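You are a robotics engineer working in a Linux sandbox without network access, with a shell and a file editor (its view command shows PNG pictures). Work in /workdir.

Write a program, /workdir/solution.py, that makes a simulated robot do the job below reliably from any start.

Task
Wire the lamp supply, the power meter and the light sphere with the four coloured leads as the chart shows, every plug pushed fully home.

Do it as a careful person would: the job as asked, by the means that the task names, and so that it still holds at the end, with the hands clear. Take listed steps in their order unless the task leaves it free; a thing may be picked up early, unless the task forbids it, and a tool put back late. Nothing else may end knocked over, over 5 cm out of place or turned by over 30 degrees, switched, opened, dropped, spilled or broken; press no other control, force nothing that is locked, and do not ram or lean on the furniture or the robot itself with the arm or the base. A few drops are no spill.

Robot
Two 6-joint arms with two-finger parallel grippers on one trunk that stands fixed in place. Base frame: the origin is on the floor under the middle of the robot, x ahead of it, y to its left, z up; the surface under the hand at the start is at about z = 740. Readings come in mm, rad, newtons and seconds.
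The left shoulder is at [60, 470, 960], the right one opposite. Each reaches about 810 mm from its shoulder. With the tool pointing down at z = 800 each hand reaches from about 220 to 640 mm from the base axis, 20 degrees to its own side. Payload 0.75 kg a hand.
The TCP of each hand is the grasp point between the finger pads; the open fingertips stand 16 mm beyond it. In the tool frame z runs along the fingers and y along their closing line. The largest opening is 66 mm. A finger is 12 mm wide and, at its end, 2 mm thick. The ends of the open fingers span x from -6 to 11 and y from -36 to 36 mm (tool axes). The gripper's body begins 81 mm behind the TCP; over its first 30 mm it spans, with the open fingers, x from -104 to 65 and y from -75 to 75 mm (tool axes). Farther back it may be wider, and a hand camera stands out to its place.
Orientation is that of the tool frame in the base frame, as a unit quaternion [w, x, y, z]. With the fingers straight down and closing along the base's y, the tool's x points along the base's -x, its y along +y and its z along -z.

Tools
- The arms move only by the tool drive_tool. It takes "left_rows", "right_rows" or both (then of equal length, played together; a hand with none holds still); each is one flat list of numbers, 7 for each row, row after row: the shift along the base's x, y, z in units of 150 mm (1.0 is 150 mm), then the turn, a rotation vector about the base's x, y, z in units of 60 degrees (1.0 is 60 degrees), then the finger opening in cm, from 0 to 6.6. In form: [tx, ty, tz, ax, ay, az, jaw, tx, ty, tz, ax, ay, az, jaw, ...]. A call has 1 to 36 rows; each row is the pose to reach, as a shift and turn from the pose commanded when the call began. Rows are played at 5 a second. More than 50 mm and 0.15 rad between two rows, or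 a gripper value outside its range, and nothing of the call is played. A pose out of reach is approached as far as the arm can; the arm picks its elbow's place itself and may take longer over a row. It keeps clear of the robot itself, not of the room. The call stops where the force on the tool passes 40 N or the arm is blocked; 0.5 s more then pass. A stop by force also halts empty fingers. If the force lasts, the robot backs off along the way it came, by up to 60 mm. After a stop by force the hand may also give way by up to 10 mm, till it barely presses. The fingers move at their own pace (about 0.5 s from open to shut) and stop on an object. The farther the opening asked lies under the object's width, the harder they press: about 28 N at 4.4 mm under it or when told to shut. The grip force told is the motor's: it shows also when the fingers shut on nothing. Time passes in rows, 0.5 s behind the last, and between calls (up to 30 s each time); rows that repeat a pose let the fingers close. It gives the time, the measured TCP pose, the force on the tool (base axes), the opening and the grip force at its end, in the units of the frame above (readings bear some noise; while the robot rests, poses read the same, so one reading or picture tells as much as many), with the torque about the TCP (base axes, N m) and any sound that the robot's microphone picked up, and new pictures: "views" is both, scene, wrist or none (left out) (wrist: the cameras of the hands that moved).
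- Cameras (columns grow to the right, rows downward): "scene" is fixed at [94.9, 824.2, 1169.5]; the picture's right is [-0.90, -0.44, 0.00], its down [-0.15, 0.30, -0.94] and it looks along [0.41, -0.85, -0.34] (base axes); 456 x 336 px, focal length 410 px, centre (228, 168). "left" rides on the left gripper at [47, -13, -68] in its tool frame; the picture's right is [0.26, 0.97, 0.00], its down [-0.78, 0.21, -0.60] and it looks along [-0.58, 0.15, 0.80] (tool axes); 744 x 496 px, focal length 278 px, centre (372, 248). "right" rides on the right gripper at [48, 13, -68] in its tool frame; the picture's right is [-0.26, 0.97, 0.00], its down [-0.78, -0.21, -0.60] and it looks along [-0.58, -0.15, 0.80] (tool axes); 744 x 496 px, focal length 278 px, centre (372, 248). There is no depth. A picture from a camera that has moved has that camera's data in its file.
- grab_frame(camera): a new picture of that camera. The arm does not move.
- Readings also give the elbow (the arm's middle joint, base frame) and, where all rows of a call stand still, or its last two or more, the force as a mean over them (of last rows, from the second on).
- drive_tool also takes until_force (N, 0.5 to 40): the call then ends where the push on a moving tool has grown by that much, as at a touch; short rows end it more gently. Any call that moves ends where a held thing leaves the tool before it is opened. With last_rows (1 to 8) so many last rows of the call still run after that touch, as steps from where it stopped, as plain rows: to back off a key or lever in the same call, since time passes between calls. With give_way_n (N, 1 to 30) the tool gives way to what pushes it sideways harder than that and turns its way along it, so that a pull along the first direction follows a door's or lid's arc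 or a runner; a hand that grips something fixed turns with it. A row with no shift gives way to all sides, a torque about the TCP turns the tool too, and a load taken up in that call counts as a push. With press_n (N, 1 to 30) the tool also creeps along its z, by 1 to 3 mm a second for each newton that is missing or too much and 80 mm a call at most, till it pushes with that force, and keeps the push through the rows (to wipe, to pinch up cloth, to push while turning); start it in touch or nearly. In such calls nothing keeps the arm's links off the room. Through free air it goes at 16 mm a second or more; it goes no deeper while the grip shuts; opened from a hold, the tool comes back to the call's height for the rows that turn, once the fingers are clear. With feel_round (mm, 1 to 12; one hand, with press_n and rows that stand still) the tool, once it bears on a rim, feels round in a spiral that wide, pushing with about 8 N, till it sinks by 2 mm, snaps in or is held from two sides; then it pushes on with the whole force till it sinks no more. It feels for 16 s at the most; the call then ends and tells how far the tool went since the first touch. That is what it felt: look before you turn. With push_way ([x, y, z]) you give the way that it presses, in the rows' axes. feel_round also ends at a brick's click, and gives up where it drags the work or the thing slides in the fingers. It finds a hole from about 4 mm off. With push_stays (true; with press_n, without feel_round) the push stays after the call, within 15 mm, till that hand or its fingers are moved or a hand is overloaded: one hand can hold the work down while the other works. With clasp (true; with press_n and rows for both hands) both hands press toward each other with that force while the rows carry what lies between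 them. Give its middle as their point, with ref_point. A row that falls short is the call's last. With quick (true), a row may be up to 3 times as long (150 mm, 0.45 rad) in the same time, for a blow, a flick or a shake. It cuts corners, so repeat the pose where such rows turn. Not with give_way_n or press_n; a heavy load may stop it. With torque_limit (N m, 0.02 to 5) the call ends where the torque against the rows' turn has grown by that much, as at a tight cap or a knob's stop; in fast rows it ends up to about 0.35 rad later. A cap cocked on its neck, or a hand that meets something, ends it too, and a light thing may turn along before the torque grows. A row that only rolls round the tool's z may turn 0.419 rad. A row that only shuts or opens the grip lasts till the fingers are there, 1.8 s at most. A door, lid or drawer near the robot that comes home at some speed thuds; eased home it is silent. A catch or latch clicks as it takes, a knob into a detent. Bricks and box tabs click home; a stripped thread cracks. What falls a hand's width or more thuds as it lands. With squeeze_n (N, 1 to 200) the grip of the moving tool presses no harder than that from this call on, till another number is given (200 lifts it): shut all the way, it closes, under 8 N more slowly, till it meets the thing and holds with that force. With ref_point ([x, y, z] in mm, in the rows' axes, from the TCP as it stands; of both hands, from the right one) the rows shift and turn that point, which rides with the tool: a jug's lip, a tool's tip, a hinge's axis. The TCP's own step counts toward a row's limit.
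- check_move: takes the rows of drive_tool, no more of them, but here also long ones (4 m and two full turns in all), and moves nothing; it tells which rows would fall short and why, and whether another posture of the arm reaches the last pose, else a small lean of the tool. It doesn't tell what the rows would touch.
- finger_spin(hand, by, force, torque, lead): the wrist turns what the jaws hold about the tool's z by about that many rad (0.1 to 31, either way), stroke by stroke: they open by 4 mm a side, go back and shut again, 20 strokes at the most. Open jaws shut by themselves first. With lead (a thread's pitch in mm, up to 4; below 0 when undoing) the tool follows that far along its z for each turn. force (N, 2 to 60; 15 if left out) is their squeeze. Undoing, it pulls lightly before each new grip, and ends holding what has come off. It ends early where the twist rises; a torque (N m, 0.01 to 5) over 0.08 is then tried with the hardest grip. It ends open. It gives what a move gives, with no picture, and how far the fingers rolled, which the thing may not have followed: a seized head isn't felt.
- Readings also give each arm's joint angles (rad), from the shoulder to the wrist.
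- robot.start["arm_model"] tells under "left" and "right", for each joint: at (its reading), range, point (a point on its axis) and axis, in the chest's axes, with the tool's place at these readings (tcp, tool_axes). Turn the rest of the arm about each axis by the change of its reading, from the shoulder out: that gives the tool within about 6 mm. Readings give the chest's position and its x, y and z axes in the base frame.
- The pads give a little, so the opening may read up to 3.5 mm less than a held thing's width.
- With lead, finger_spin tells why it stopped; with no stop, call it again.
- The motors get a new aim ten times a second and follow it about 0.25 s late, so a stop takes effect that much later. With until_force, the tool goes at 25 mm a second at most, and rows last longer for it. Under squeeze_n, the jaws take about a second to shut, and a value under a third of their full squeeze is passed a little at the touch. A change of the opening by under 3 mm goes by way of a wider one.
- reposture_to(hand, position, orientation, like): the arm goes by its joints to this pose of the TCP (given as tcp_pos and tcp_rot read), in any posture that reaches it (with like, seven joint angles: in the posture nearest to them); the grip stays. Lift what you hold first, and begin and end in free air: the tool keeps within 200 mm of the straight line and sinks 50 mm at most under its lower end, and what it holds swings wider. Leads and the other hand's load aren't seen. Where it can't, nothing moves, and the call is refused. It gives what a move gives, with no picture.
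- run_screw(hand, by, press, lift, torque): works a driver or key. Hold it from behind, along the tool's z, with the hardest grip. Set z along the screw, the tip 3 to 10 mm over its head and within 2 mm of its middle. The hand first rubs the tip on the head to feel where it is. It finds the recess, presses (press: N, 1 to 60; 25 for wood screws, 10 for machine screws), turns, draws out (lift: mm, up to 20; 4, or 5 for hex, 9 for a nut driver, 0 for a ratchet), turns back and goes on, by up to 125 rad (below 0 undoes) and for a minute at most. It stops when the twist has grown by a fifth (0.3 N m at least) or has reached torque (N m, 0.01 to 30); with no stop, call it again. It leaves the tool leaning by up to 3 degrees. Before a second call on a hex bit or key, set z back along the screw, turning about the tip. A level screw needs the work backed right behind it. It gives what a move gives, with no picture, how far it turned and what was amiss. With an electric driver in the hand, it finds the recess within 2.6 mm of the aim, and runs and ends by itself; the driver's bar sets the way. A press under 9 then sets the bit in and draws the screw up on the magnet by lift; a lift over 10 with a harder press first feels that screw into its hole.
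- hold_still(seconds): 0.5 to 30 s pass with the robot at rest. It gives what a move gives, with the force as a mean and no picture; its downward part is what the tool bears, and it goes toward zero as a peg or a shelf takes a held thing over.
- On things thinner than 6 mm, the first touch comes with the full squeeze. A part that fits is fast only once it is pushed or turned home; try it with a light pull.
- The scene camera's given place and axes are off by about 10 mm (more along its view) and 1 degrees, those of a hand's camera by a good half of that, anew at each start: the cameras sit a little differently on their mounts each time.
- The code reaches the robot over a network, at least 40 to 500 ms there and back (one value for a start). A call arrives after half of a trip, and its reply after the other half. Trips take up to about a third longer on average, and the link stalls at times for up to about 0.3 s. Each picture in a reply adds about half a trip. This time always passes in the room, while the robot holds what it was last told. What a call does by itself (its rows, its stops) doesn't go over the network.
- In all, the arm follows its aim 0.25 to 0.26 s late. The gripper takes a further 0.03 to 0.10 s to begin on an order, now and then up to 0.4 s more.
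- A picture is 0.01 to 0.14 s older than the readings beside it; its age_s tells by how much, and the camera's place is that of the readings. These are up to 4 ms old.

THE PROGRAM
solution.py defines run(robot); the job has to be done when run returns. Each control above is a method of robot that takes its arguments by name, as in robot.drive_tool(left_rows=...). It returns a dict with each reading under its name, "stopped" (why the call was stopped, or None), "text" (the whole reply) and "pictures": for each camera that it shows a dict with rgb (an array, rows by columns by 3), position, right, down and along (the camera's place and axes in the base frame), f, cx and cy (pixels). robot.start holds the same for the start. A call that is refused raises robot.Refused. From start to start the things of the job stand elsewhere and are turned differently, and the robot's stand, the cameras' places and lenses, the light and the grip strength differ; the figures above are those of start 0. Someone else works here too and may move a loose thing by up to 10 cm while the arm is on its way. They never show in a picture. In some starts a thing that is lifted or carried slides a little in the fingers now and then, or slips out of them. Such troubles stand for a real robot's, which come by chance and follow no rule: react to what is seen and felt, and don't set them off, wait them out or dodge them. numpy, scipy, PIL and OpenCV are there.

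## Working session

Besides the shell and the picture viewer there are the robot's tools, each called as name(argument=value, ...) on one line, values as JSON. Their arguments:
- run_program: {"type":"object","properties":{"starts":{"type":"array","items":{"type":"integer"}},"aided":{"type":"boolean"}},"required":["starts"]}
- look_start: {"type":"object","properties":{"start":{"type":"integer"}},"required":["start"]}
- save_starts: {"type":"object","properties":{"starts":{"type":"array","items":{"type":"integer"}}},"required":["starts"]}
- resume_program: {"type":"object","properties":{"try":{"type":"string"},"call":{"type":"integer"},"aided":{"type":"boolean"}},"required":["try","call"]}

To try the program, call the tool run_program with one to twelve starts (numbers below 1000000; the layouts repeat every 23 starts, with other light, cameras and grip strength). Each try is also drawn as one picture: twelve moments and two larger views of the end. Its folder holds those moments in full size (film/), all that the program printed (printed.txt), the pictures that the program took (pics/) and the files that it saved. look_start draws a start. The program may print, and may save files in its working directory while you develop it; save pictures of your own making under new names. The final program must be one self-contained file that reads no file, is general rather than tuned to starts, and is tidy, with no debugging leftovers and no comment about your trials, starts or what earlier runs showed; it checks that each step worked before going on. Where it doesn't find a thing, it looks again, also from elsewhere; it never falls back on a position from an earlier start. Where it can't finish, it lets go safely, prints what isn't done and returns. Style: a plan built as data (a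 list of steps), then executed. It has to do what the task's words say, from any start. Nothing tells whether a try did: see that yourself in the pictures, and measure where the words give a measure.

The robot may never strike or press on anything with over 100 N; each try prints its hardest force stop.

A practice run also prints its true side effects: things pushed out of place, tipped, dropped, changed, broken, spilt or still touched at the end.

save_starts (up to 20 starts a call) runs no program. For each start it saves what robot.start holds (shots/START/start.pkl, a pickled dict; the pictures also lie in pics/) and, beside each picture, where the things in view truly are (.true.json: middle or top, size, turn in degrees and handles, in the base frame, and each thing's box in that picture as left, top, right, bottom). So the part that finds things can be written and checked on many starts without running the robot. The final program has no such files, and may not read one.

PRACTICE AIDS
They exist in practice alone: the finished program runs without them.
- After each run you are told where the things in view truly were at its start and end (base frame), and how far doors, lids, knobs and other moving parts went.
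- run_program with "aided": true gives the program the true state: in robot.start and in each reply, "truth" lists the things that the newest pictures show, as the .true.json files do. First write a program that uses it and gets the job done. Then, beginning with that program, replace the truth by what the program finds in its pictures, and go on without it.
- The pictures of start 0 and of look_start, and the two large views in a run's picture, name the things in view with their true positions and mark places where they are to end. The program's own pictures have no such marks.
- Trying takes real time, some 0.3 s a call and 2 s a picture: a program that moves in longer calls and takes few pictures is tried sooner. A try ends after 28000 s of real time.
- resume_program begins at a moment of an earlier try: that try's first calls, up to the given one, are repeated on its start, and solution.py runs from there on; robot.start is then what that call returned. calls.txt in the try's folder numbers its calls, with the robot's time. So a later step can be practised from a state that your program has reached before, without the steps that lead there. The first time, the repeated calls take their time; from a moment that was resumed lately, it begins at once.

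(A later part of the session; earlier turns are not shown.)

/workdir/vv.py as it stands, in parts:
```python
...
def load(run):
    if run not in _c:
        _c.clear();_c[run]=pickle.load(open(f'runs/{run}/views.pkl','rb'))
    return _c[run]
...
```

```bash
cd /workdir && cut -c1-170 runs/006_start0/printed.txt | tail -n +6; cat > an4.py <<'E'
import pickle,numpy as np
np.set_printoptions(precision=2,suppress=True,linewidth=200)
L=pickle.load(open('runs/006_start0/log.pkl','rb'))
E=np.array([l[1]-l[2] for l in L]);T=[]
for ds,aim,q,F,M,(P,J) in L:
    r=P[:3,:3]@[3,0,16]/1000
    T.append(-(J[:3].T@F/1000+J[3:].T@np.cross(r,F)))
T=np.array(T)
for j in range(6):
    k=(T[:,j]@E[:,j])/(T[:,j]@T[:,j]);print(j,'K',round(1/k,1),'resid mrad',np.std(E[:,j]-k*T[:,j]).round(4)*1000,np.corrcoef(T[:,j],E[:,j])[0,1].round(2))
E
python3 an4.py
```

```text
(0, 0, -10) [ -3.   28.9 -16.   -5.8  -3.7  11. ] [-9.5  6.8 14.8] [0.09, 0.22, 0.11] [-1.2  0.7 -5.9]
(0, 0, -16) [ -4.9  43.7 -18.1  -7.7 -12.9  14.2] [-17.2  11.8  30.6] [0.2, 0.48, 0.09] [-0.8  0.3 -6.1]
      call 15 stopped: stopped in row 3 (left hand): the force on the tool passed its limit at 45 N (the readings are from after the stop); the commanded pose is now the 
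      call 16 stopped: None {'stops so far': '1, the hardest at 45 N'}
      call 17 stopped: None {'stops so far': '1, the hardest at 45 N'}
      call 18 stopped: None {'stops so far': '1, the hardest at 45 N'}
      call 19 stopped: None {'stops so far': '1, the hardest at 45 N'}
      call 20 stopped: None {'stops so far': '1, the hardest at 45 N'}
(15, 0, 0) [ 0.1 -3.5 -0.9 -7.5 -4.4  5.2] [-5.5  6.8  2.9] [0.0, -0.03, -0.04] [16.5  1.  -7.3]
      call 21 stopped: None {'stops so far': '1, the hardest at 45 N'}
(25, 0, 0) [-12.   -1.2  -6.3 -11.3  -4.7   6.6] [-12.1  12.3   6.2] [-0.04, -0.01, -0.11] [20.  -3.4 -7.9]
      call 22 stopped: None {'stops so far': '1, the hardest at 45 N'}
(32, 0, 0) [-24.9   0.1 -10.6 -13.6  -6.2   4.3] [-16.7  15.1   8. ] [-0.07, 0.02, -0.03] [20.2 -8.1 -8.7]
      call 23 stopped: None {'stops so far': '1, the hardest at 45 N'}
(39, 0, 0) [-39.6  -0.4 -11.4 -10.9  -9.7  -3.5] [-20.8  17.4  10. ] [-0.06, -0.02, -0.12] [ 20.2 -14.   -9.5]
      call 24 stopped: None {'stops so far': '1, the hardest at 45 N'}
(45, 0, 0) [-50.8  -2.   -9.3 -23.2 -14.8   7.3] [-24.4  20.   10.8] [-0.03, -0.03, -0.11] [ 20.3 -19.  -10.6]
      call 25 stopped: None {'stops so far': '1, the hardest at 45 N'}
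(45, 8, 0) [-58.9 -18.9  12.6 -13.7  -5.    6.8] [-2.6 -8.   2.1] [0.14, 0.13, 0.11] [ 19.9 -18.9 -11.9]
      call 26 stopped: None {'stops so far': '1, the hardest at 45 N'}
(45, -8, 0) [-49.8  -3.  -10.6 -16.6 -17.3  -1.3] [-25.1  21.6  10.9] [-0.01, -0.04, -0.08] [ 20.4 -25.6 -11.9]
      call 27 stopped: None {'stops so far': '1, the hardest at 45 N'}
(45, 0, 8) [-55.8 -34.2  16.7 -17.2  -3.1   6. ] [  1.2 -11.8  -2.3] [0.11, 0.15, 0.09] [ 19.9 -25.2 -12.5]
      call 28 stopped: None {'stops so far': '1, the hardest at 45 N'}
(45, 0, -8) [-57.8  -3.2   9.6 -26.7 -16.7  14.9] [-13.6   4.9   9.5] [0.13, 0.21, 0.17] [ 20.1 -26.  -12.5]
      call 29 stopped: None {'stops so far': '1, the hardest at 45 N'}
(35, 0, 0) [-34.7 -32.4  12.6 -10.9   2.    7.7] [  3.7 -11.2  -4.4] [-0.05, 0.08, -0.01] [ 19.8 -15.2 -20.2]
      call 30 stopped: None {'stops so far': '1, the hardest at 45 N'}
      call 31 stopped: None {'stops so far': '1, the hardest at 45 N'}
      call 32 stopped: None {'stops so far': '1, the hardest at 45 N'}
      call 33 stopped: None {'stops so far': '1, the hardest at 45 N'}
      call 34 stopped: None {'stops so far': '1, the hardest at 45 N'}
(15, 0, 0) [  1.3  18.4 -10.    7.4   7.6  -4.9] [-7.1  4.3  3.7] [0.14, -0.05, 0.02] [18.7 -2.1  7.3]
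      call 35 stopped: None {'stops so far': '1, the hardest at 45 N'}
(25, 0, 0) [-15.8  27.  -29.9  -3.2  -0.6  -9.7] [-29.5  13.8  16.7] [-0.08, 0.06, -0.07] [19.2 -4.5  5.6]
      call 36 stopped: stopped in row 3 (left hand): the force on the tool passed its limit at 41 N (the readings are from after the stop); the commanded pose is now the 
      call 37 stopped: None {'stops so far': '2, the hardest at 45 N'}
      call 38 stopped: None {'stops so far': '2, the hardest at 45 N'}
      call 39 stopped: None {'stops so far': '2, the hardest at 45 N'}
      call 40 stopped: None {'stops so far': '2, the hardest at 45 N'}
      call 41 stopped: None {'stops so far': '2, the hardest at 45 N'}
(15, 0, 0) [  1.1   3.  -12.5   7.7   5.3  -2.6] [-5.2  6.9  2.4] [0.02, -0.06, -0.04] [16.8  1.9 -6. ]
      call 42 stopped: None {'stops so far': '2, the hardest at 45 N'}
(25, 0, 0) [-13.5   4.8 -16.5  -0.3  -4.   -5.1] [-15.1  14.3   6.1] [-0.06, -0.11, -0.09] [19.1 -2.3 -7. ]
      call 43 stopped: None {'stops so far': '2, the hardest at 45 N'}
(32, 0, 0) [-25.    8.8 -24.9  -7.3 -10.1  -7.2] [-20.2  17.1   8.6] [0.05, 0.02, 0.03] [19.2 -5.1 -8. ]
      call 44 stopped: stopped in row 6 (left hand): the force on the tool passed its limit at 40 N (the readings are from after the stop); the commanded pose is now the 
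      call 45 stopped: None {'stops so far': '3, the hardest at 45 N'}
      call 46 stopped: None {'stops so far': '3, the hardest at 45 N'}
      call 47 stopped: None {'stops so far': '3, the hardest at 45 N'}
      call 48 stopped: None {'stops so far': '3, the hardest at 45 N'}
      call 49 stopped: None {'stops so far': '3, the hardest at 45 N'}
(0, 0, -10) [  4.7  21.6  -7.1 -14.6 -16.1   8.3] [-7.6  8.6  9.2] [0.19, 0.21, -0.02] [ 1.2  1.7 -5.7]
      call 50 stopped: None {'stops so far': '3, the hardest at 45 N'}
(0, 0, -16) [  4.8  33.2  -6.7 -16.2 -28.1  10.6] [-12.6  14.1  19.9] [0.26, 0.33, 0.04] [ 1.4  1.5 -5.8]
      call 51 stopped: None {'stops so far': '3, the hardest at 45 N'}
(0, 0, -22) [  4.2  46.   -9.  -16.6 -34.1  13.1] [-16.1  17.7  28.4] [0.41, 0.51, 0.04] [ 1.8  0.8 -5.9]
      call 52 stopped: stopped in row 4 (left hand): the force on the tool passed its limit at 42 N (the readings are from after the stop); the commanded pose is now the 
      call 53 stopped: None {'stops so far': '4, the hardest at 45 N'}
      call 54 stopped: None {'stops so far': '4, the hardest at 45 N'}
                                                                                                                                                                          
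0 K 75.5 resid mrad 6.8 0.96
1 K 220.6 resid mrad 14.6 0.75
2 K 297.8 resid mrad 6.4 0.85
3 K 77.4 resid mrad 10.200000000000001 -0.07
4 K 264.2 resid mrad 8.8 0.52
5 K 110.6 resid mrad 7.4 -0.41
```

```bash
cd /workdir && cat >> an4.py <<'E'
X=[];Y=[]
for (ds,aim,q,F,M,(P,J)),e in zip(L,E):
    J=J.copy();J[:3]/=1000;X.append(-np.linalg.inv(J.T)[:3]*e);Y.append(F)
X=np.concatenate(X);Y=np.ravel(Y);k=np.linalg.lstsq(X,Y,rcond=None)[0];print('full inverse',k,np.std(X@k-Y))
for e,t,l in zip(E,T,L): print((e*1000).round(),t,l[2])
E
python3 an4.py | tail -n +7
```

```text
full inverse [  14.53  139.21  132.65 -172.98   77.49   59.68] 6.927070569712192
[ -3.  29. -16.  -6.  -4.  11.] [-0.18  4.02 -1.66 -0.17 -1.73  0.02] [ 0.78  0.55  1.93 -0.61  0.49  1.21]
[ -5.  44. -18.  -8. -13.  14.] [-0.51  9.03 -1.96 -0.19 -2.95  0.04] [ 0.79  0.55  1.93 -0.63  0.48  1.23]
[ 0. -3. -1. -7. -4.  5.] [ 0.37  0.31 -1.79 -0.14 -1.06  0.01] [ 0.91  0.85  1.32 -0.76  0.38  1.6 ]
[-12.  -1.  -6. -11.  -5.   7.] [-0.37  0.91 -3.29 -0.34 -1.86  0.03] [ 0.9   0.87  1.28 -0.71  0.39  1.53]
[-25.   0. -11. -14.  -6.   4.] [-1.4   1.21 -4.16 -0.52 -2.26  0.03] [ 0.91  0.88  1.26 -0.67  0.4   1.49]
[-40.  -0. -11. -11. -10.  -4.] [-2.46  1.73 -4.7  -0.67 -2.58  0.03] [ 0.91  0.9   1.23 -0.64  0.41  1.46]
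[-51.  -2.  -9. -23. -15.   7.] [-3.21  1.46 -5.68 -0.84 -3.11  0.04] [ 0.91  0.91  1.2  -0.6   0.42  1.41]
[-59. -19.  13. -14.  -5.   7.] [-4.8   2.31  2.37 -0.27  1.75 -0.03] [ 0.91  0.91  1.22 -0.63  0.39  1.43]
[-50.  -3. -11. -17. -17.  -1.] [-3.02  1.24 -6.   -0.88 -3.47  0.04] [ 0.92  0.93  1.16 -0.59  0.44  1.4 ]
[-56. -34.  17. -17.  -3.   6.] [-4.61  0.35  2.33 -0.32  2.07 -0.03] [ 0.92  0.93  1.18 -0.58  0.42  1.39]
[-58.  -3.  10. -27. -17.  15.] [-4.67  4.07 -0.16 -0.48 -0.12 -0.  ] [ 0.92  0.93  1.18 -0.61  0.41  1.42]
[-35. -32.  13. -11.   2.   8.] [-3.12 -0.73  1.97 -0.15  1.82 -0.03] [ 0.91  0.92  1.22 -0.66  0.39  1.47]
[  1.  18. -10.   7.   8.  -5.] [ 0.23  0.45 -2.19 -0.32 -0.85  0.01] [ 0.64  0.52  1.91 -1.16  0.4   1.58]
[-16.  27. -30.  -3.  -1. -10.] [-0.9   2.93 -7.77 -1.24 -2.84  0.04] [ 0.64  0.53  1.89 -1.11  0.41  1.53]
[  1.   3. -12.   8.   5.  -3.] [ 0.88 -0.12 -2.06 -0.26 -1.58  0.02] [ 0.92  0.86  1.26 -0.77  0.78  1.34]
[-13.   5. -16.  -0.  -4.  -5.] [ 0.08 -0.06 -4.68 -0.92 -3.42  0.04] [ 0.92  0.88  1.22 -0.75  0.8   1.31]
[-25.   9. -25.  -7. -10.  -7.] [-0.82  0.43 -5.59 -1.24 -4.21  0.05] [ 0.92  0.89  1.2  -0.73  0.81  1.29]
[  5.  22.  -7. -15. -16.   8.] [ 0.04  2.28 -2.03 -0.04 -2.23  0.01] [ 0.87  0.77  1.43 -0.12  0.81  0.35]
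[  5.  33.  -7. -16. -28.  11.] [ 0.    6.26 -2.04 -0.01 -3.55  0.02] [ 0.87  0.77  1.43 -0.12  0.81  0.35]
[  4.  46.  -9. -17. -34.  13.] [-0.12  9.59 -1.71 -0.01 -4.38  0.02] [ 0.87  0.77  1.43 -0.12  0.81  0.35]
```

```bash
cd /workdir && cat build.sh && wc -l src/* dev*.py && cat src/a_geometry.py src/d_arm.py
```

```text
#!/bin/bash
# build.sh [dev main]: library parts + main -> solution.py ; lib.py for offline use
cd /workdir
cat src/[a-y]_*.py > lib.py
if [ -n "$1" ]; then cat lib.py "$@" > solution.py; else cat lib.py src/z_*.py > solution.py; fi
python3 -m py_compile solution.py
  148 src/a_geometry.py
  314 src/b_pictures.py
  151 src/c_plugs.py
  112 src/d_arm.py
   62 dev1.py
   68 dev2.py
   24 devhead.py
  879 total
"""Wire the lamp supply, the power meter and the light sphere with four leads.

Work is done in the bench frame (mm): the front panels lie in x = 0 and face -x, y runs to the left along the
row of sockets with 0 in the middle of the meter, and z = 0 is the table top.
"""
import itertools
from dataclasses import dataclass, field

import cv2
import numpy as np
from scipy.optimize import least_squares
from scipy.spatial.transform import Rotation

HANDS = ("left", "right")
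TABLE_HEIGHT = 740.0

# The instruments: sockets from left to right, with their distance from the middle of the meter.
SOCKETS = ("supply L", "supply N", "meter IN L", "meter IN N", "meter OUT L", "meter OUT N", "sphere L", "sphere N")
SOCKET_Y = np.array([265.0, 215.0, 85.0, 35.0, -35.0, -85.0, -225.0, -275.0])
SOCKET_Z = 45.0
PANEL_FOOT = 2.5
RING_RADIUS = 8.0

# A plug's frame sits in the middle of its body, with x toward the pin.
BODY_HALF = np.array([15.0, 6.5, 6.5])
PIN_TIP = 32.0
PIN_RADIUS = 2.0
RELIEF_END = -27.0
CABLE_RADIUS = 2.2

OPEN = 66.0
FINGERS_DOWN = np.diag([-1.0, 1.0, -1.0])


class Trouble(Exception):
    """A step did not work out."""


# ---------------------------------------------------------------- geometry

def rot(vector):
    return cv2.Rodrigues(np.asarray(vector, float))[0]


def rot_vector(matrix):
    return Rotation.from_matrix(matrix).as_rotvec()


def frame(position=(0, 0, 0), axes=np.eye(3)):
    pose = np.eye(4)
    pose[:3, :3], pose[:3, 3] = axes, position
    return pose


def nudge(six):
    """The pose made of a shift and a rotation vector."""
    return frame(six[:3], rot(six[3:]))


def inverse(pose):
    return frame(-pose[:3, 3] @ pose[:3, :3], pose[:3, :3].T)


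def carry(pose, points):
    return np.asarray(points, float) @ pose[:3, :3].T + pose[:3, 3]


def difference(pose, other):
    """Shift and rotation vector that lead from pose to other, in the axes of pose."""
    step = inverse(pose) @ other
    return np.r_[step[:3, 3], rot_vector(step[:3, :3])]


def turned(yaw=0.0, pitch=0.0, roll=0.0):
    """Axes turned by yaw about z, rolled about their x and then pitched nose up (degrees)."""
    return Rotation.from_euler("ZXY", [yaw, roll, -pitch], degrees=True).as_matrix()


def heading(pose):
    return np.degrees(np.arctan2(pose[1, 0], pose[0, 0]))


def shifted(pose, shift):
    return frame(shift) @ pose


def blend(pose, other, share):
    return pose @ nudge(difference(pose, other) * share)


def unit(vectors):
    return vectors / (np.linalg.norm(vectors, axis=-1, keepdims=True) + 1e-12)


class Chain:
    """Kinematics of one arm in the base frame, from the model that the robot tells."""
    MOVING = [0, 1, 3, 4, 5, 6]

    def __init__(self, start, hand):
        model = start["arm_model"][hand]
        chest = np.array(start["chest position"])
        self.rest = np.array(model["at"])[self.MOVING]
        self.limits = np.array(model["range"])[self.MOVING]
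        self.points = np.array(model["point"])[self.MOVING] + chest
        self.axes = unit(np.array(model["axis"])[self.MOVING])
        self.tool = frame(model["tcp"] + chest, Rotation.from_matrix(np.transpose(model["tool_axes"])).as_matrix())

    def links(self, angles):
        poses = [np.eye(4)]
        for axis, point, angle in zip(self.axes, self.points, angles - self.rest):
            turn = rot(axis * angle)
            poses.append(poses[-1] @ frame(point - turn @ point, turn))
        return poses

    def forward(self, angles):
        return self.links(angles)[-1] @ self.tool

    def jacobian(self, angles):
        links = np.array(self.links(angles))
        pose = links[-1] @ self.tool
        axes = np.einsum("nij,nj->ni", links[:-1, :3, :3], self.axes)
        points = np.einsum("nij,nj->ni", links[:-1, :3, :3], self.points) + links[:-1, :3, 3]
        return pose, np.vstack([np.cross(axes, pose[:3, 3] - points).T, axes.T])

    def sharpen(self, angles, pose):
        """The joint readings, made more exact by the tool pose that was read with them."""
        angles = np.array(angles, float)[self.MOVING]
        found, jacobian = self.jacobian(angles)
        weight = np.array([1, 1, 1, 300, 300, 300])
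        miss = np.r_[pose[:3, 3] - found[:3, 3], rot_vector(pose[:3, :3] @ found[:3, :3].T)]
        rows = np.vstack([jacobian * weight[:, None], 20 * np.eye(6)])
        return angles + np.linalg.lstsq(rows, np.r_[miss * weight, np.zeros(6)], rcond=None)[0]

    def solve(self, goal, angles, margin=0.02):
        """Joint angles near the given ones that reach the goal, or None."""
        angles = np.array(angles, float)
        for _ in range(25):
            pose, jacobian = self.jacobian(angles)
            miss = np.r_[goal[:3, 3] - pose[:3, 3], rot_vector(goal[:3, :3] @ pose[:3, :3].T)]
            step = np.linalg.lstsq(jacobian, miss, rcond=None)[0]
            size = np.abs(step).max()
            angles += step * min(1.0, 0.4 / (size + 1e-12))
            if size < 1e-4:
                inside = (angles > self.limits[:, 0] + margin) & (angles < self.limits[:, 1] - margin)
                return angles if inside.all() and np.linalg.norm(miss[:3]) < 1 else None
        return None


# ---------------------------------------------------------------- arms

def read_tool(reply, hand):
    w, x, y, z = reply[hand + "_tcp_rot"]
    return frame(reply[hand + "_tcp_pos"], Rotation.from_quat([x, y, z, w]).as_matrix())


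def read_camera(picture):
    axes = np.transpose([picture["right"], picture["down"], picture["along"]])
    return frame(picture["position"], Rotation.from_matrix(axes).as_matrix())


def tool_pose(position, yaw=0.0, tilt=0.0, roll=0.0):
    """The tool with its fingers tilted forward from straight down."""
    return frame(position, turned(yaw, tilt, roll) @ FINGERS_DOWN)


class Arm:
    """One arm, moved in true poses of the bench frame.

    Each joint trails its command by its friction, so each is commanded that much ahead of where it is to be.
    """
    FRICTION = np.array([0.003, 0.014, 0.0105, 0.002, 0.005, 0.002])
    STICKING = np.array([0.007, 0.020, 0.015, 0.010, 0.010, 0.012])

    def __init__(self, robot, hand):
        self.robot, self.hand = robot, hand
        self.side = 1 if hand == "left" else -1
        self.chain = Chain(robot.start, hand)
        self.told_mount = inverse(read_tool(robot.start, hand)) @ read_camera(robot.start["pictures"][hand])
        self.calibration = Calibration(self.chain, self.told_mount)
        self.jaw = OPEN
        self.read(robot.start)
        self.aim = self.angles.copy()

    def read(self, reply):
        self.reply = reply
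        self.angles = self.chain.sharpen(reply[self.hand + "_joint angles"], read_tool(reply, self.hand))
        self.opening = reply[self.hand + "_grip_width"]
        self.force = np.array(reply.get(self.hand + "_mean force", reply[self.hand + "_force"]))

    @property
    def tool(self):
        return self.calibration.tool(self.angles)

    def look(self):
        """A picture from where the hand is."""
        picture = self.robot.grab_frame(camera=self.hand)["pictures"][self.hand]
        pose = read_camera(picture) @ inverse(self.told_mount)
        view = View(picture, self.chain.sharpen(self.reply[self.hand + "_joint angles"], pose), self.opening)
        self.calibration.place(view)
        return view

    def path(self, poses, pace=35.0, start=None):
        """Joint angles along straight lines through the poses, slowing at the end; None if out of reach."""
        angles = self.angles if start is None else start
        poses = [self.calibration.tool(angles)] + list(poses)
        steps = np.array([difference(a, b) for a, b in zip(poses, poses[1:])])
        rows = np.maximum(np.linalg.norm(steps[:, :3], axis=1) / pace,
                          np.linalg.norm(steps[:, 3:], axis=1) / min(0.11, pace / 150))
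        marks = np.r_[0, np.cumsum(rows + 1e-6)]
        speeds = np.r_[0.5, np.ones(int(marks[-1])), 0.5, 0.2]
        track = []
        for at in np.interp(np.cumsum(speeds) / speeds.sum() * marks[-1], marks, np.arange(len(marks))):
            leg = min(int(at), len(steps) - 1)
            angles = self.calibration.angles(blend(poses[leg], poses[leg + 1], at - leg), angles, margin=-0.01)
            if angles is None:
                return None
            track.append(angles)
        return track

    def move(self, *poses, pace=35.0, jaw=None, **options):
        track = self.path(poses, pace)
        if track is None:
            raise Trouble(f"the {self.hand} hand cannot reach {np.round(poses[-1][:3, 3])}")
        return self.follow(track, jaw, **options)

    def follow(self, track, jaw=None, **options):
        ahead, aims = np.clip(self.aim - self.angles, -self.FRICTION, self.FRICTION), []
        for before, angles in zip([self.angles] + track, track):
            ahead = np.clip(ahead + 20 * (angles - before), -self.FRICTION, self.FRICTION)
            aims.append(angles + ahead)
        reply = self.command(aims, jaw, **options)
        self.aim = self.angles + np.clip(self.aim - self.angles, -self.STICKING, self.STICKING)
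        return reply

    def command(self, aims, jaw=None, **options):
        """Play joint aims as rows of the drive tool."""
        self.jaw = self.jaw if jaw is None else jaw
        origin = last = self.chain.forward(self.aim)
        rows = []
        for aim in aims:
            goal = self.chain.forward(aim)
            step = difference(last, goal)
            parts = 1 + int(max(np.linalg.norm(step[:3]) / 48, np.linalg.norm(step[3:]) / 0.14))
            for part in range(1, parts + 1):
                pose = blend(last, goal, part / parts)
                rows += [*(pose[:3, 3] - origin[:3, 3]) / 150,
                         *rot_vector(pose[:3, :3] @ origin[:3, :3].T) / np.radians(60), self.jaw / 10]
            last, self.aim = goal, aim
            if len(rows) >= 7 * 30 or aim is aims[-1]:
                self.read(self.robot.drive_tool(**{self.hand + "_rows": [float(v) for v in rows]}, **options))
                if self.reply["stopped"]:
                    self.aim = self.angles.copy()
                    break
                origin, rows = goal, []
        return self.reply

    def grip(self, jaw, **options):
        return self.command([self.aim.copy(), self.aim.copy()], jaw, **options)
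```

```bash
cd /workdir && cat src/b_pictures.py
```

```text
# ---------------------------------------------------------------- pictures

def sample(image, pixels):
    """Bilinear values of an image at (..., 2) pixel positions."""
    flat = np.asarray(pixels, np.float32).reshape(-1, 2)
    count = len(flat)
    grid = np.zeros((count // 1000 + 1, 1000, 2), np.float32)
    grid.reshape(-1, 2)[:count] = flat
    values = cv2.remap(image, grid, None, cv2.INTER_LINEAR, borderMode=cv2.BORDER_REPLICATE)
    return values.reshape((-1,) + image.shape[2:])[:count].reshape(np.shape(pixels)[:-1] + image.shape[2:])


def finger_solids(opening):
    """Convex pieces that cover both fingers, in the tool frame."""
    sections = [(16, -1.5, 8.3, 0, 2), (-24, -16, 16.8, 4, 19.5), (-36, -20, 21, 5, 33), (-60, -26, 24, 6, 36),
                (-90, -26, 26, 3, 40)]
    rings = [[(x, y + opening / 2, z) for x in (front, back) for y in (inner, outer)]
             for z, front, back, inner, outer in sections]
    return [np.array(a + b) * [1, side, 1] for a, b in zip(rings, rings[1:]) for side in (1, -1)]


class View:
    """A picture of a hand camera, with the arm's joint angles and the camera's pose in the bench frame."""

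    def __init__(self, picture, angles, opening):
        self.rgb = np.asarray(picture["rgb"], np.float32)
        self.focal = picture["f"]
        self.centre = np.array([picture["cx"], picture["cy"]]) - 0.5
        self.angles, self.opening = angles, opening
        self.tool = self.camera = self.clear = None

    def settle(self, tool, mount):
        self.tool, self.camera = tool, tool @ mount
        if self.clear is None:
            covered = np.zeros(self.rgb.shape[:2], np.uint8)
            for solid in finger_solids(self.opening):
                self.paint(covered, carry(tool, solid))
            covered[[0, -1]] = covered[:, [0, -1]] = 1
            self.clear = 1 - cv2.dilate(covered, np.ones((3, 3))).astype(np.float32)

    @property
    def eye(self):
        return self.camera[:3, 3]

    def project(self, points):
        local = (np.asarray(points, float) - self.eye) @ self.camera[:3, :3]
        return local[..., :2] / np.maximum(local[..., 2:], 2.0) * self.focal + self.centre

    def rays(self, pixels):
        flat = (np.asarray(pixels, float) - self.centre) / self.focal
        return np.concatenate([flat, np.ones_like(flat[..., :1])], -1) @ self.camera[:3, :3].T

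    def hit(self, pixels, axis, level):
        """Where the rays through these pixels meet the plane on which that coordinate has this level."""
        rays = self.rays(pixels)
        return self.eye + rays * ((level - self.eye[axis]) / rays[..., axis])[..., None]

    def sees(self, pixels):
        return sample(self.clear, pixels) > 0.99

    def paint(self, mask, points):
        outline = cv2.convexHull(np.round(self.project(points) * 8).astype(np.int32))
        cv2.fillConvexPoly(mask, outline, 1, shift=3)


def find_edges(image, pixels, normals, reach, step=0.25):
    """Along each normal, the offset of the steepest rise of the image, and the values before and after it."""
    offsets = np.arange(-reach - 2.5, reach + 2.6, step)
    profile = sample(image, pixels[:, None] + normals[:, None] * offsets[:, None])
    profile = cv2.GaussianBlur(profile, (13, 1), 0.5 / step)
    near, far = round(1 / step), round(2.5 / step)
    inner = np.arange(far, len(offsets) - far)
    best = inner[(profile[:, inner + near] - profile[:, inner - near]).argmax(1)]
    rows = np.arange(len(pixels))
    return offsets[best], profile[rows, best - far], profile[rows, best + far]


def fit_mount(views, told):
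    """The camera's pose on the hand, from the outline of the open fingers."""
    half = np.mean([view.opening for view in views]) / 2
    focal, centre = views[0].focal, views[0].centre
    image = np.mean([view.rgb[..., 1] for view in views], 0)
    lines = np.array([[(-1.5, 0, 16), (-16, 4, -24)], [(-1.5, 0, 16), (8.3, 0, 16.1)],
                      [(8.3, 1.9, 16.1), (14.3, 15.1, -14)]]) + [0, half, 0]
    lines = np.concatenate([lines, lines * [1, -1, 1]])
    share = np.linspace(0.12, 0.88, 12)[:, None]
    points = np.concatenate([a + share * (b - a) for a, b in lines])
    along = np.repeat(lines[:, 1] - lines[:, 0], len(share), 0)
    inside = np.sign(points[:, 1:2]) * [0, half + 2, 0] + [3, 0, 0]

    def mount(error):
        return frame(told[:3, 3] + error[:3], rot(error[3:]) @ told[:3, :3])

    def project(error, where):
        local = carry(inverse(mount(error)), where)
        return local[..., :2] / local[..., 2:] * focal + centre

    def outline(error):
        pixels = project(error, points)
        normals = unit(project(error, points + 0.01 * along) - pixels)[:, ::-1] * [1, -1]
        return pixels, normals * np.sign(((pixels - project(error, inside)) * normals).sum(1, keepdims=True))

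    error = np.zeros(6)
    normals = outline(error)[1]
    shifts = np.array(list(itertools.product(range(-18, 19, 2), range(-14, 15, 2), range(-22, 23, 2))), float)
    trials, flattened = project(error, points - shifts[:, None]), np.clip(image, 50, 110)
    contrast = sum(sample(flattened, trials + k * normals) - sample(flattened, trials - k * normals) for k in (3, 8))
    error[:3] = shifts[contrast.mean(1).argmax()]
    for reach in (10, 5, 3):
        pixels, normals = outline(error)
        offset, before, after = find_edges(image, pixels, normals, reach)
        edge, good = pixels + normals * offset[:, None], after - before > 15
        error = least_squares(lambda e: np.r_[((project(e, points) - edge) * normals).sum(1) * good,
                                              e / [8, 8, 8, 0.004, 0.004, 0.004]],
                              error, loss="soft_l1", x_scale="jac").x
    return mount(error)


# ---------------------------------------------------------------- sockets

@dataclass
class Ring:
    pixel: np.ndarray
    point: np.ndarray
    red: bool
    share: float


def fit_ring(view, guess, reach=2.5, hidden=None):
    """The socket ring near a guessed point; its distance follows from its size. None if there is no ring."""
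    turn = np.linspace(0, 2 * np.pi, 48, endpoint=False)
    spokes = np.c_[0 * turn, np.cos(turn), np.sin(turn)]
    centre, radius = np.array(guess, float), RING_RADIUS
    green = view.rgb[..., 1] ** 2
    for span in (reach, 1.2):
        pixels = view.project(centre + radius * spokes)
        outward = view.project(centre + (radius + 1) * spokes) - pixels
        scale = np.linalg.norm(outward, axis=1).mean()
        if not 0.3 < scale < 8:
            return None
        offset, before, after = find_edges(green, pixels, unit(outward), max(span * scale, 1.5))
        edge = pixels + unit(outward) * offset[:, None]
        good = view.sees(edge) & (before < 0.56 * after)
        if hidden is not None:
            good &= sample(hidden, edge) == 0
        rim = view.hit(edge, 0, centre[0])[:, 1:]
        for tolerance in (2.0, 1.0, 0.5, 0.3, 0.3):
            if good.sum() < 12:
                return None
            miss = np.linalg.norm(rim - centre[1:], axis=1) - radius
            weight = good / (1 + (miss / tolerance) ** 2)
            rows = np.vstack([np.c_[unit(rim - centre[1:]), np.ones(len(rim))] * weight[:, None], [0, 0, 0.5]])
            step = np.linalg.lstsq(rows, np.r_[miss * weight, 0.5 * (RING_RADIUS - radius)], rcond=None)[0]
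            centre[1:] += step[:2]
            radius += step[2]
        if not 4 < radius < 14:
            return None
    good &= np.abs(miss) < max(0.35, 0.6 / scale)
    if good.sum() < 12:
        return None
    face = np.median(sample(view.rgb, view.project(centre + 0.6 * radius * spokes[good])), 0)
    around = np.median(sample(view.rgb, view.project(centre + 1.3 * radius * spokes[good])), 0)
    if face[1] > 0.7 * around[1]:
        return None
    tint = face / (around + 1)
    return Ring(view.project(centre), view.eye + (centre - view.eye) * RING_RADIUS / radius,
                tint[0] > 1.6 * tint[1] and tint[0] > 0.5, good.mean())


def find_rings(view):
    """All whole socket rings in a picture."""
    green = view.rgb[..., 1].astype(np.uint8)
    background = cv2.morphologyEx(cv2.blur(green, (3, 3)), cv2.MORPH_CLOSE, np.ones((61, 61)))
    rings = []
    for level in (0.55, 0.7):
        dark = (green < level * background).astype(np.uint8)
        for outline in cv2.findContours(dark, cv2.RETR_LIST, cv2.CHAIN_APPROX_NONE)[0]:
            area = -cv2.contourArea(outline, True)
            if not 40 < area < 4000 or area < 0.88 * cv2.contourArea(cv2.convexHull(outline)):
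                continue
            pixel = outline[:, 0].mean(0)
            if view.rays(pixel)[0] < 0.3 or any(np.linalg.norm(pixel - ring.pixel) < 4 for ring in rings):
                continue
            shape = view.hit(outline[:, 0], 0, view.eye[0] + 100) - view.eye
            size = np.sqrt(cv2.contourArea(shape[:, 1:].astype(np.float32)) * (1 + len(outline) / 2 / area) / np.pi)
            ring = fit_ring(view, view.eye + shape.mean(0) * RING_RADIUS / size)
            if ring and ring.share > 0.8:
                distance = np.linalg.norm(ring.point - view.eye)
                hole = sample(view.rgb, ring.pixel)[1] < 0.7 * sample(background, ring.pixel)
                if hole and abs(ring.point[2] - SOCKET_Z) < 20 + 0.12 * distance:
                    rings.append(ring)
    return rings


def name_rings(view, rings):
    """Tell the sockets by their spacing alone: {socket index: ring}, empty if that is not clear."""
    readings = {}
    rays = unit(view.rays(np.array([ring.pixel for ring in rings]).reshape(-1, 2)))
    for first, last in itertools.permutations(rings, 2):
        span = first.point - last.point
        for i, j in itertools.combinations(range(len(SOCKETS)), 2):
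            gap = SOCKET_Y[i] - SOCKET_Y[j]
            if span[1] < 0.7 * gap or abs(np.linalg.norm(span) / gap - 1) > 0.12:
                continue
            places = last.point + np.outer(SOCKET_Y - SOCKET_Y[j], span) / gap - view.eye
            misses = np.linalg.norm(np.cross(places[:, None], rays), axis=2)
            pairs = tuple((k, n) for k, n in zip(*np.nonzero(misses < 5)) if rings[n].red == (k % 2 == 0))
            score = sum(1 - misses[pair] / 10 for pair in pairs) - 5 * abs(np.linalg.norm(span) / gap - 1)
            readings[pairs] = max(score, readings.get(pairs, 0))
    ranked = sorted(readings, key=readings.get, reverse=True) + [(), ()]
    rivals = [readings.get(pairs, 0) for pairs in ranked[1:] if not set(pairs) & set(ranked[0])]
    if len(ranked[0]) < 3 or readings[ranked[0]] < rivals[0] + 0.6:
        return {}
    return {int(k): rings[n] for k, n in ranked[0]}


def socket_point(index):
    return np.array([0.0, SOCKET_Y[index], SOCKET_Z])


def match_rings(view, rings, within):
    """Tell the sockets by where they are expected: {socket index: ring}."""
    found = {}
    for ring in rings:
        places = np.array([socket_point(k) for k in range(len(SOCKETS))]) - view.eye
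        misses = np.linalg.norm(np.cross(places, unit(view.rays(ring.pixel))), axis=1)
        index = min(range(0 if ring.red else 1, len(SOCKETS), 2), key=lambda k: misses[k])
        size = np.linalg.norm(ring.point - view.eye) / np.linalg.norm(places[index])
        if misses[index] < within and abs(size - 1) < 0.2:
            found[index] = ring
    return found


def greenness(rgb):
    return (rgb[..., 1] - rgb[..., 0]) / (rgb[..., 1] + rgb[..., 0] + 20)


def find_panel_foot(view, indices):
    """Pixels of the line in which the panels meet the table, under the given sockets."""
    points = np.array([[0, SOCKET_Y[k] + aside, PANEL_FOOT] for k in indices for aside in (-16, -6, 6, 16)], float)
    pixels = view.project(points)
    down = view.project(points - [0, 0, 1]) - pixels
    offset, before, after = find_edges(-view.rgb[..., 0], pixels, unit(down), 4 * np.linalg.norm(down, axis=1).mean())
    edge = pixels + unit(down) * offset[:, None]
    above, below = edge - 3 * unit(down), edge + 3 * unit(down)
    good = view.sees(above) & view.sees(below)
    return edge[good & (greenness(sample(view.rgb, below)) > greenness(sample(view.rgb, above)) + 0.15)]


class Calibration:
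    """What turns one arm's joint readings into true poses in the bench frame.

    Its values: the base in the bench frame (x, y, z, yaw), five joint offsets and the hand's own small offset.
    """
    SPREAD = np.array([300, 300, 10, 0.3, 0.008, 0.008, 0.05, 0.03, 0.04, 1.5, 1.5, 1.5, 0.004, 0.004, 0.004])
    PLAY = np.array([0.002, 0.0012, 0.0012, 0.0012, 0.0015, 0.0015])

    def __init__(self, chain, mount):
        self.chain, self.mount = chain, mount
        self.prior = np.r_[-500.0, 0.0, -TABLE_HEIGHT, np.zeros(12)]
        self.values = self.prior.copy()
        self.sightings = []

    def base(self, values=None):
        values = self.values if values is None else values
        return frame(values[:3], rot([0, 0, values[3]]))

    def tool(self, angles, values=None):
        values = self.values if values is None else values
        return self.base(values) @ self.chain.forward(angles + np.r_[0, values[4:9]]) @ nudge(values[9:])

    def angles(self, tool, near, margin=0.02):
        """The joint readings at which the tool truly has this pose, or None if it is out of reach."""
        offsets = np.r_[0, self.values[4:9]]
        found = self.chain.solve(inverse(self.base()) @ tool @ inverse(nudge(self.values[9:])), near + offsets, margin)
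        return None if found is None else found - offsets

    def place(self, view):
        view.settle(self.tool(view.angles), self.mount)

    def misses(self, sighting, values, play=0.0):
        view, rings, foot = sighting
        view.settle(self.tool(view.angles + play, values), self.mount)
        points = np.array([socket_point(k) for k in rings])
        across = view.project(points) - [pixel for pixel, _ in rings.values()]
        size = np.linalg.norm(points - view.eye, axis=1) / [distance for _, distance in rings.values()] - 1
        off_line = unit(view.rays(foot)) @ unit(np.cross(view.eye - [0, 0, PANEL_FOOT], [0, 1, 0])) * view.focal
        return np.r_[across.ravel() / 0.3, size / 0.12, off_line / 0.8]

    def add(self, view, rings):
        rings = {k: (ring.pixel, np.linalg.norm(ring.point - view.eye)) for k, ring in rings.items()}
        self.sightings.append((view, rings, np.zeros((0, 2))))
        self.refit()
        self.sightings[-1] = (view, rings, find_panel_foot(view, rings))
        return self.refit()

    def refit(self):
        """Fit all sightings, allowing for some play of the joints in each. Gives the misfit that remains."""
        whiteners = []
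        for sighting in self.sightings:
            rest = self.misses(sighting, self.values)
            play = np.array([self.misses(sighting, self.values, step) - rest for step in np.diag(self.PLAY)])
            variance, ways = np.linalg.eigh(np.eye(len(rest)) + play.T @ play)
            whiteners.append(ways / np.sqrt(variance) @ ways.T)

        def residuals(values):
            return np.concatenate([w @ self.misses(s, values) for w, s in zip(whiteners, self.sightings)]
                                  + [(values - self.prior) / self.SPREAD])

        fit = least_squares(residuals, self.values, x_scale="jac", loss="soft_l1", f_scale=2.0, ftol=1e-4, max_nfev=30)
        self.values = fit.x
        return np.sqrt(np.mean(residuals(fit.x) ** 2))
```

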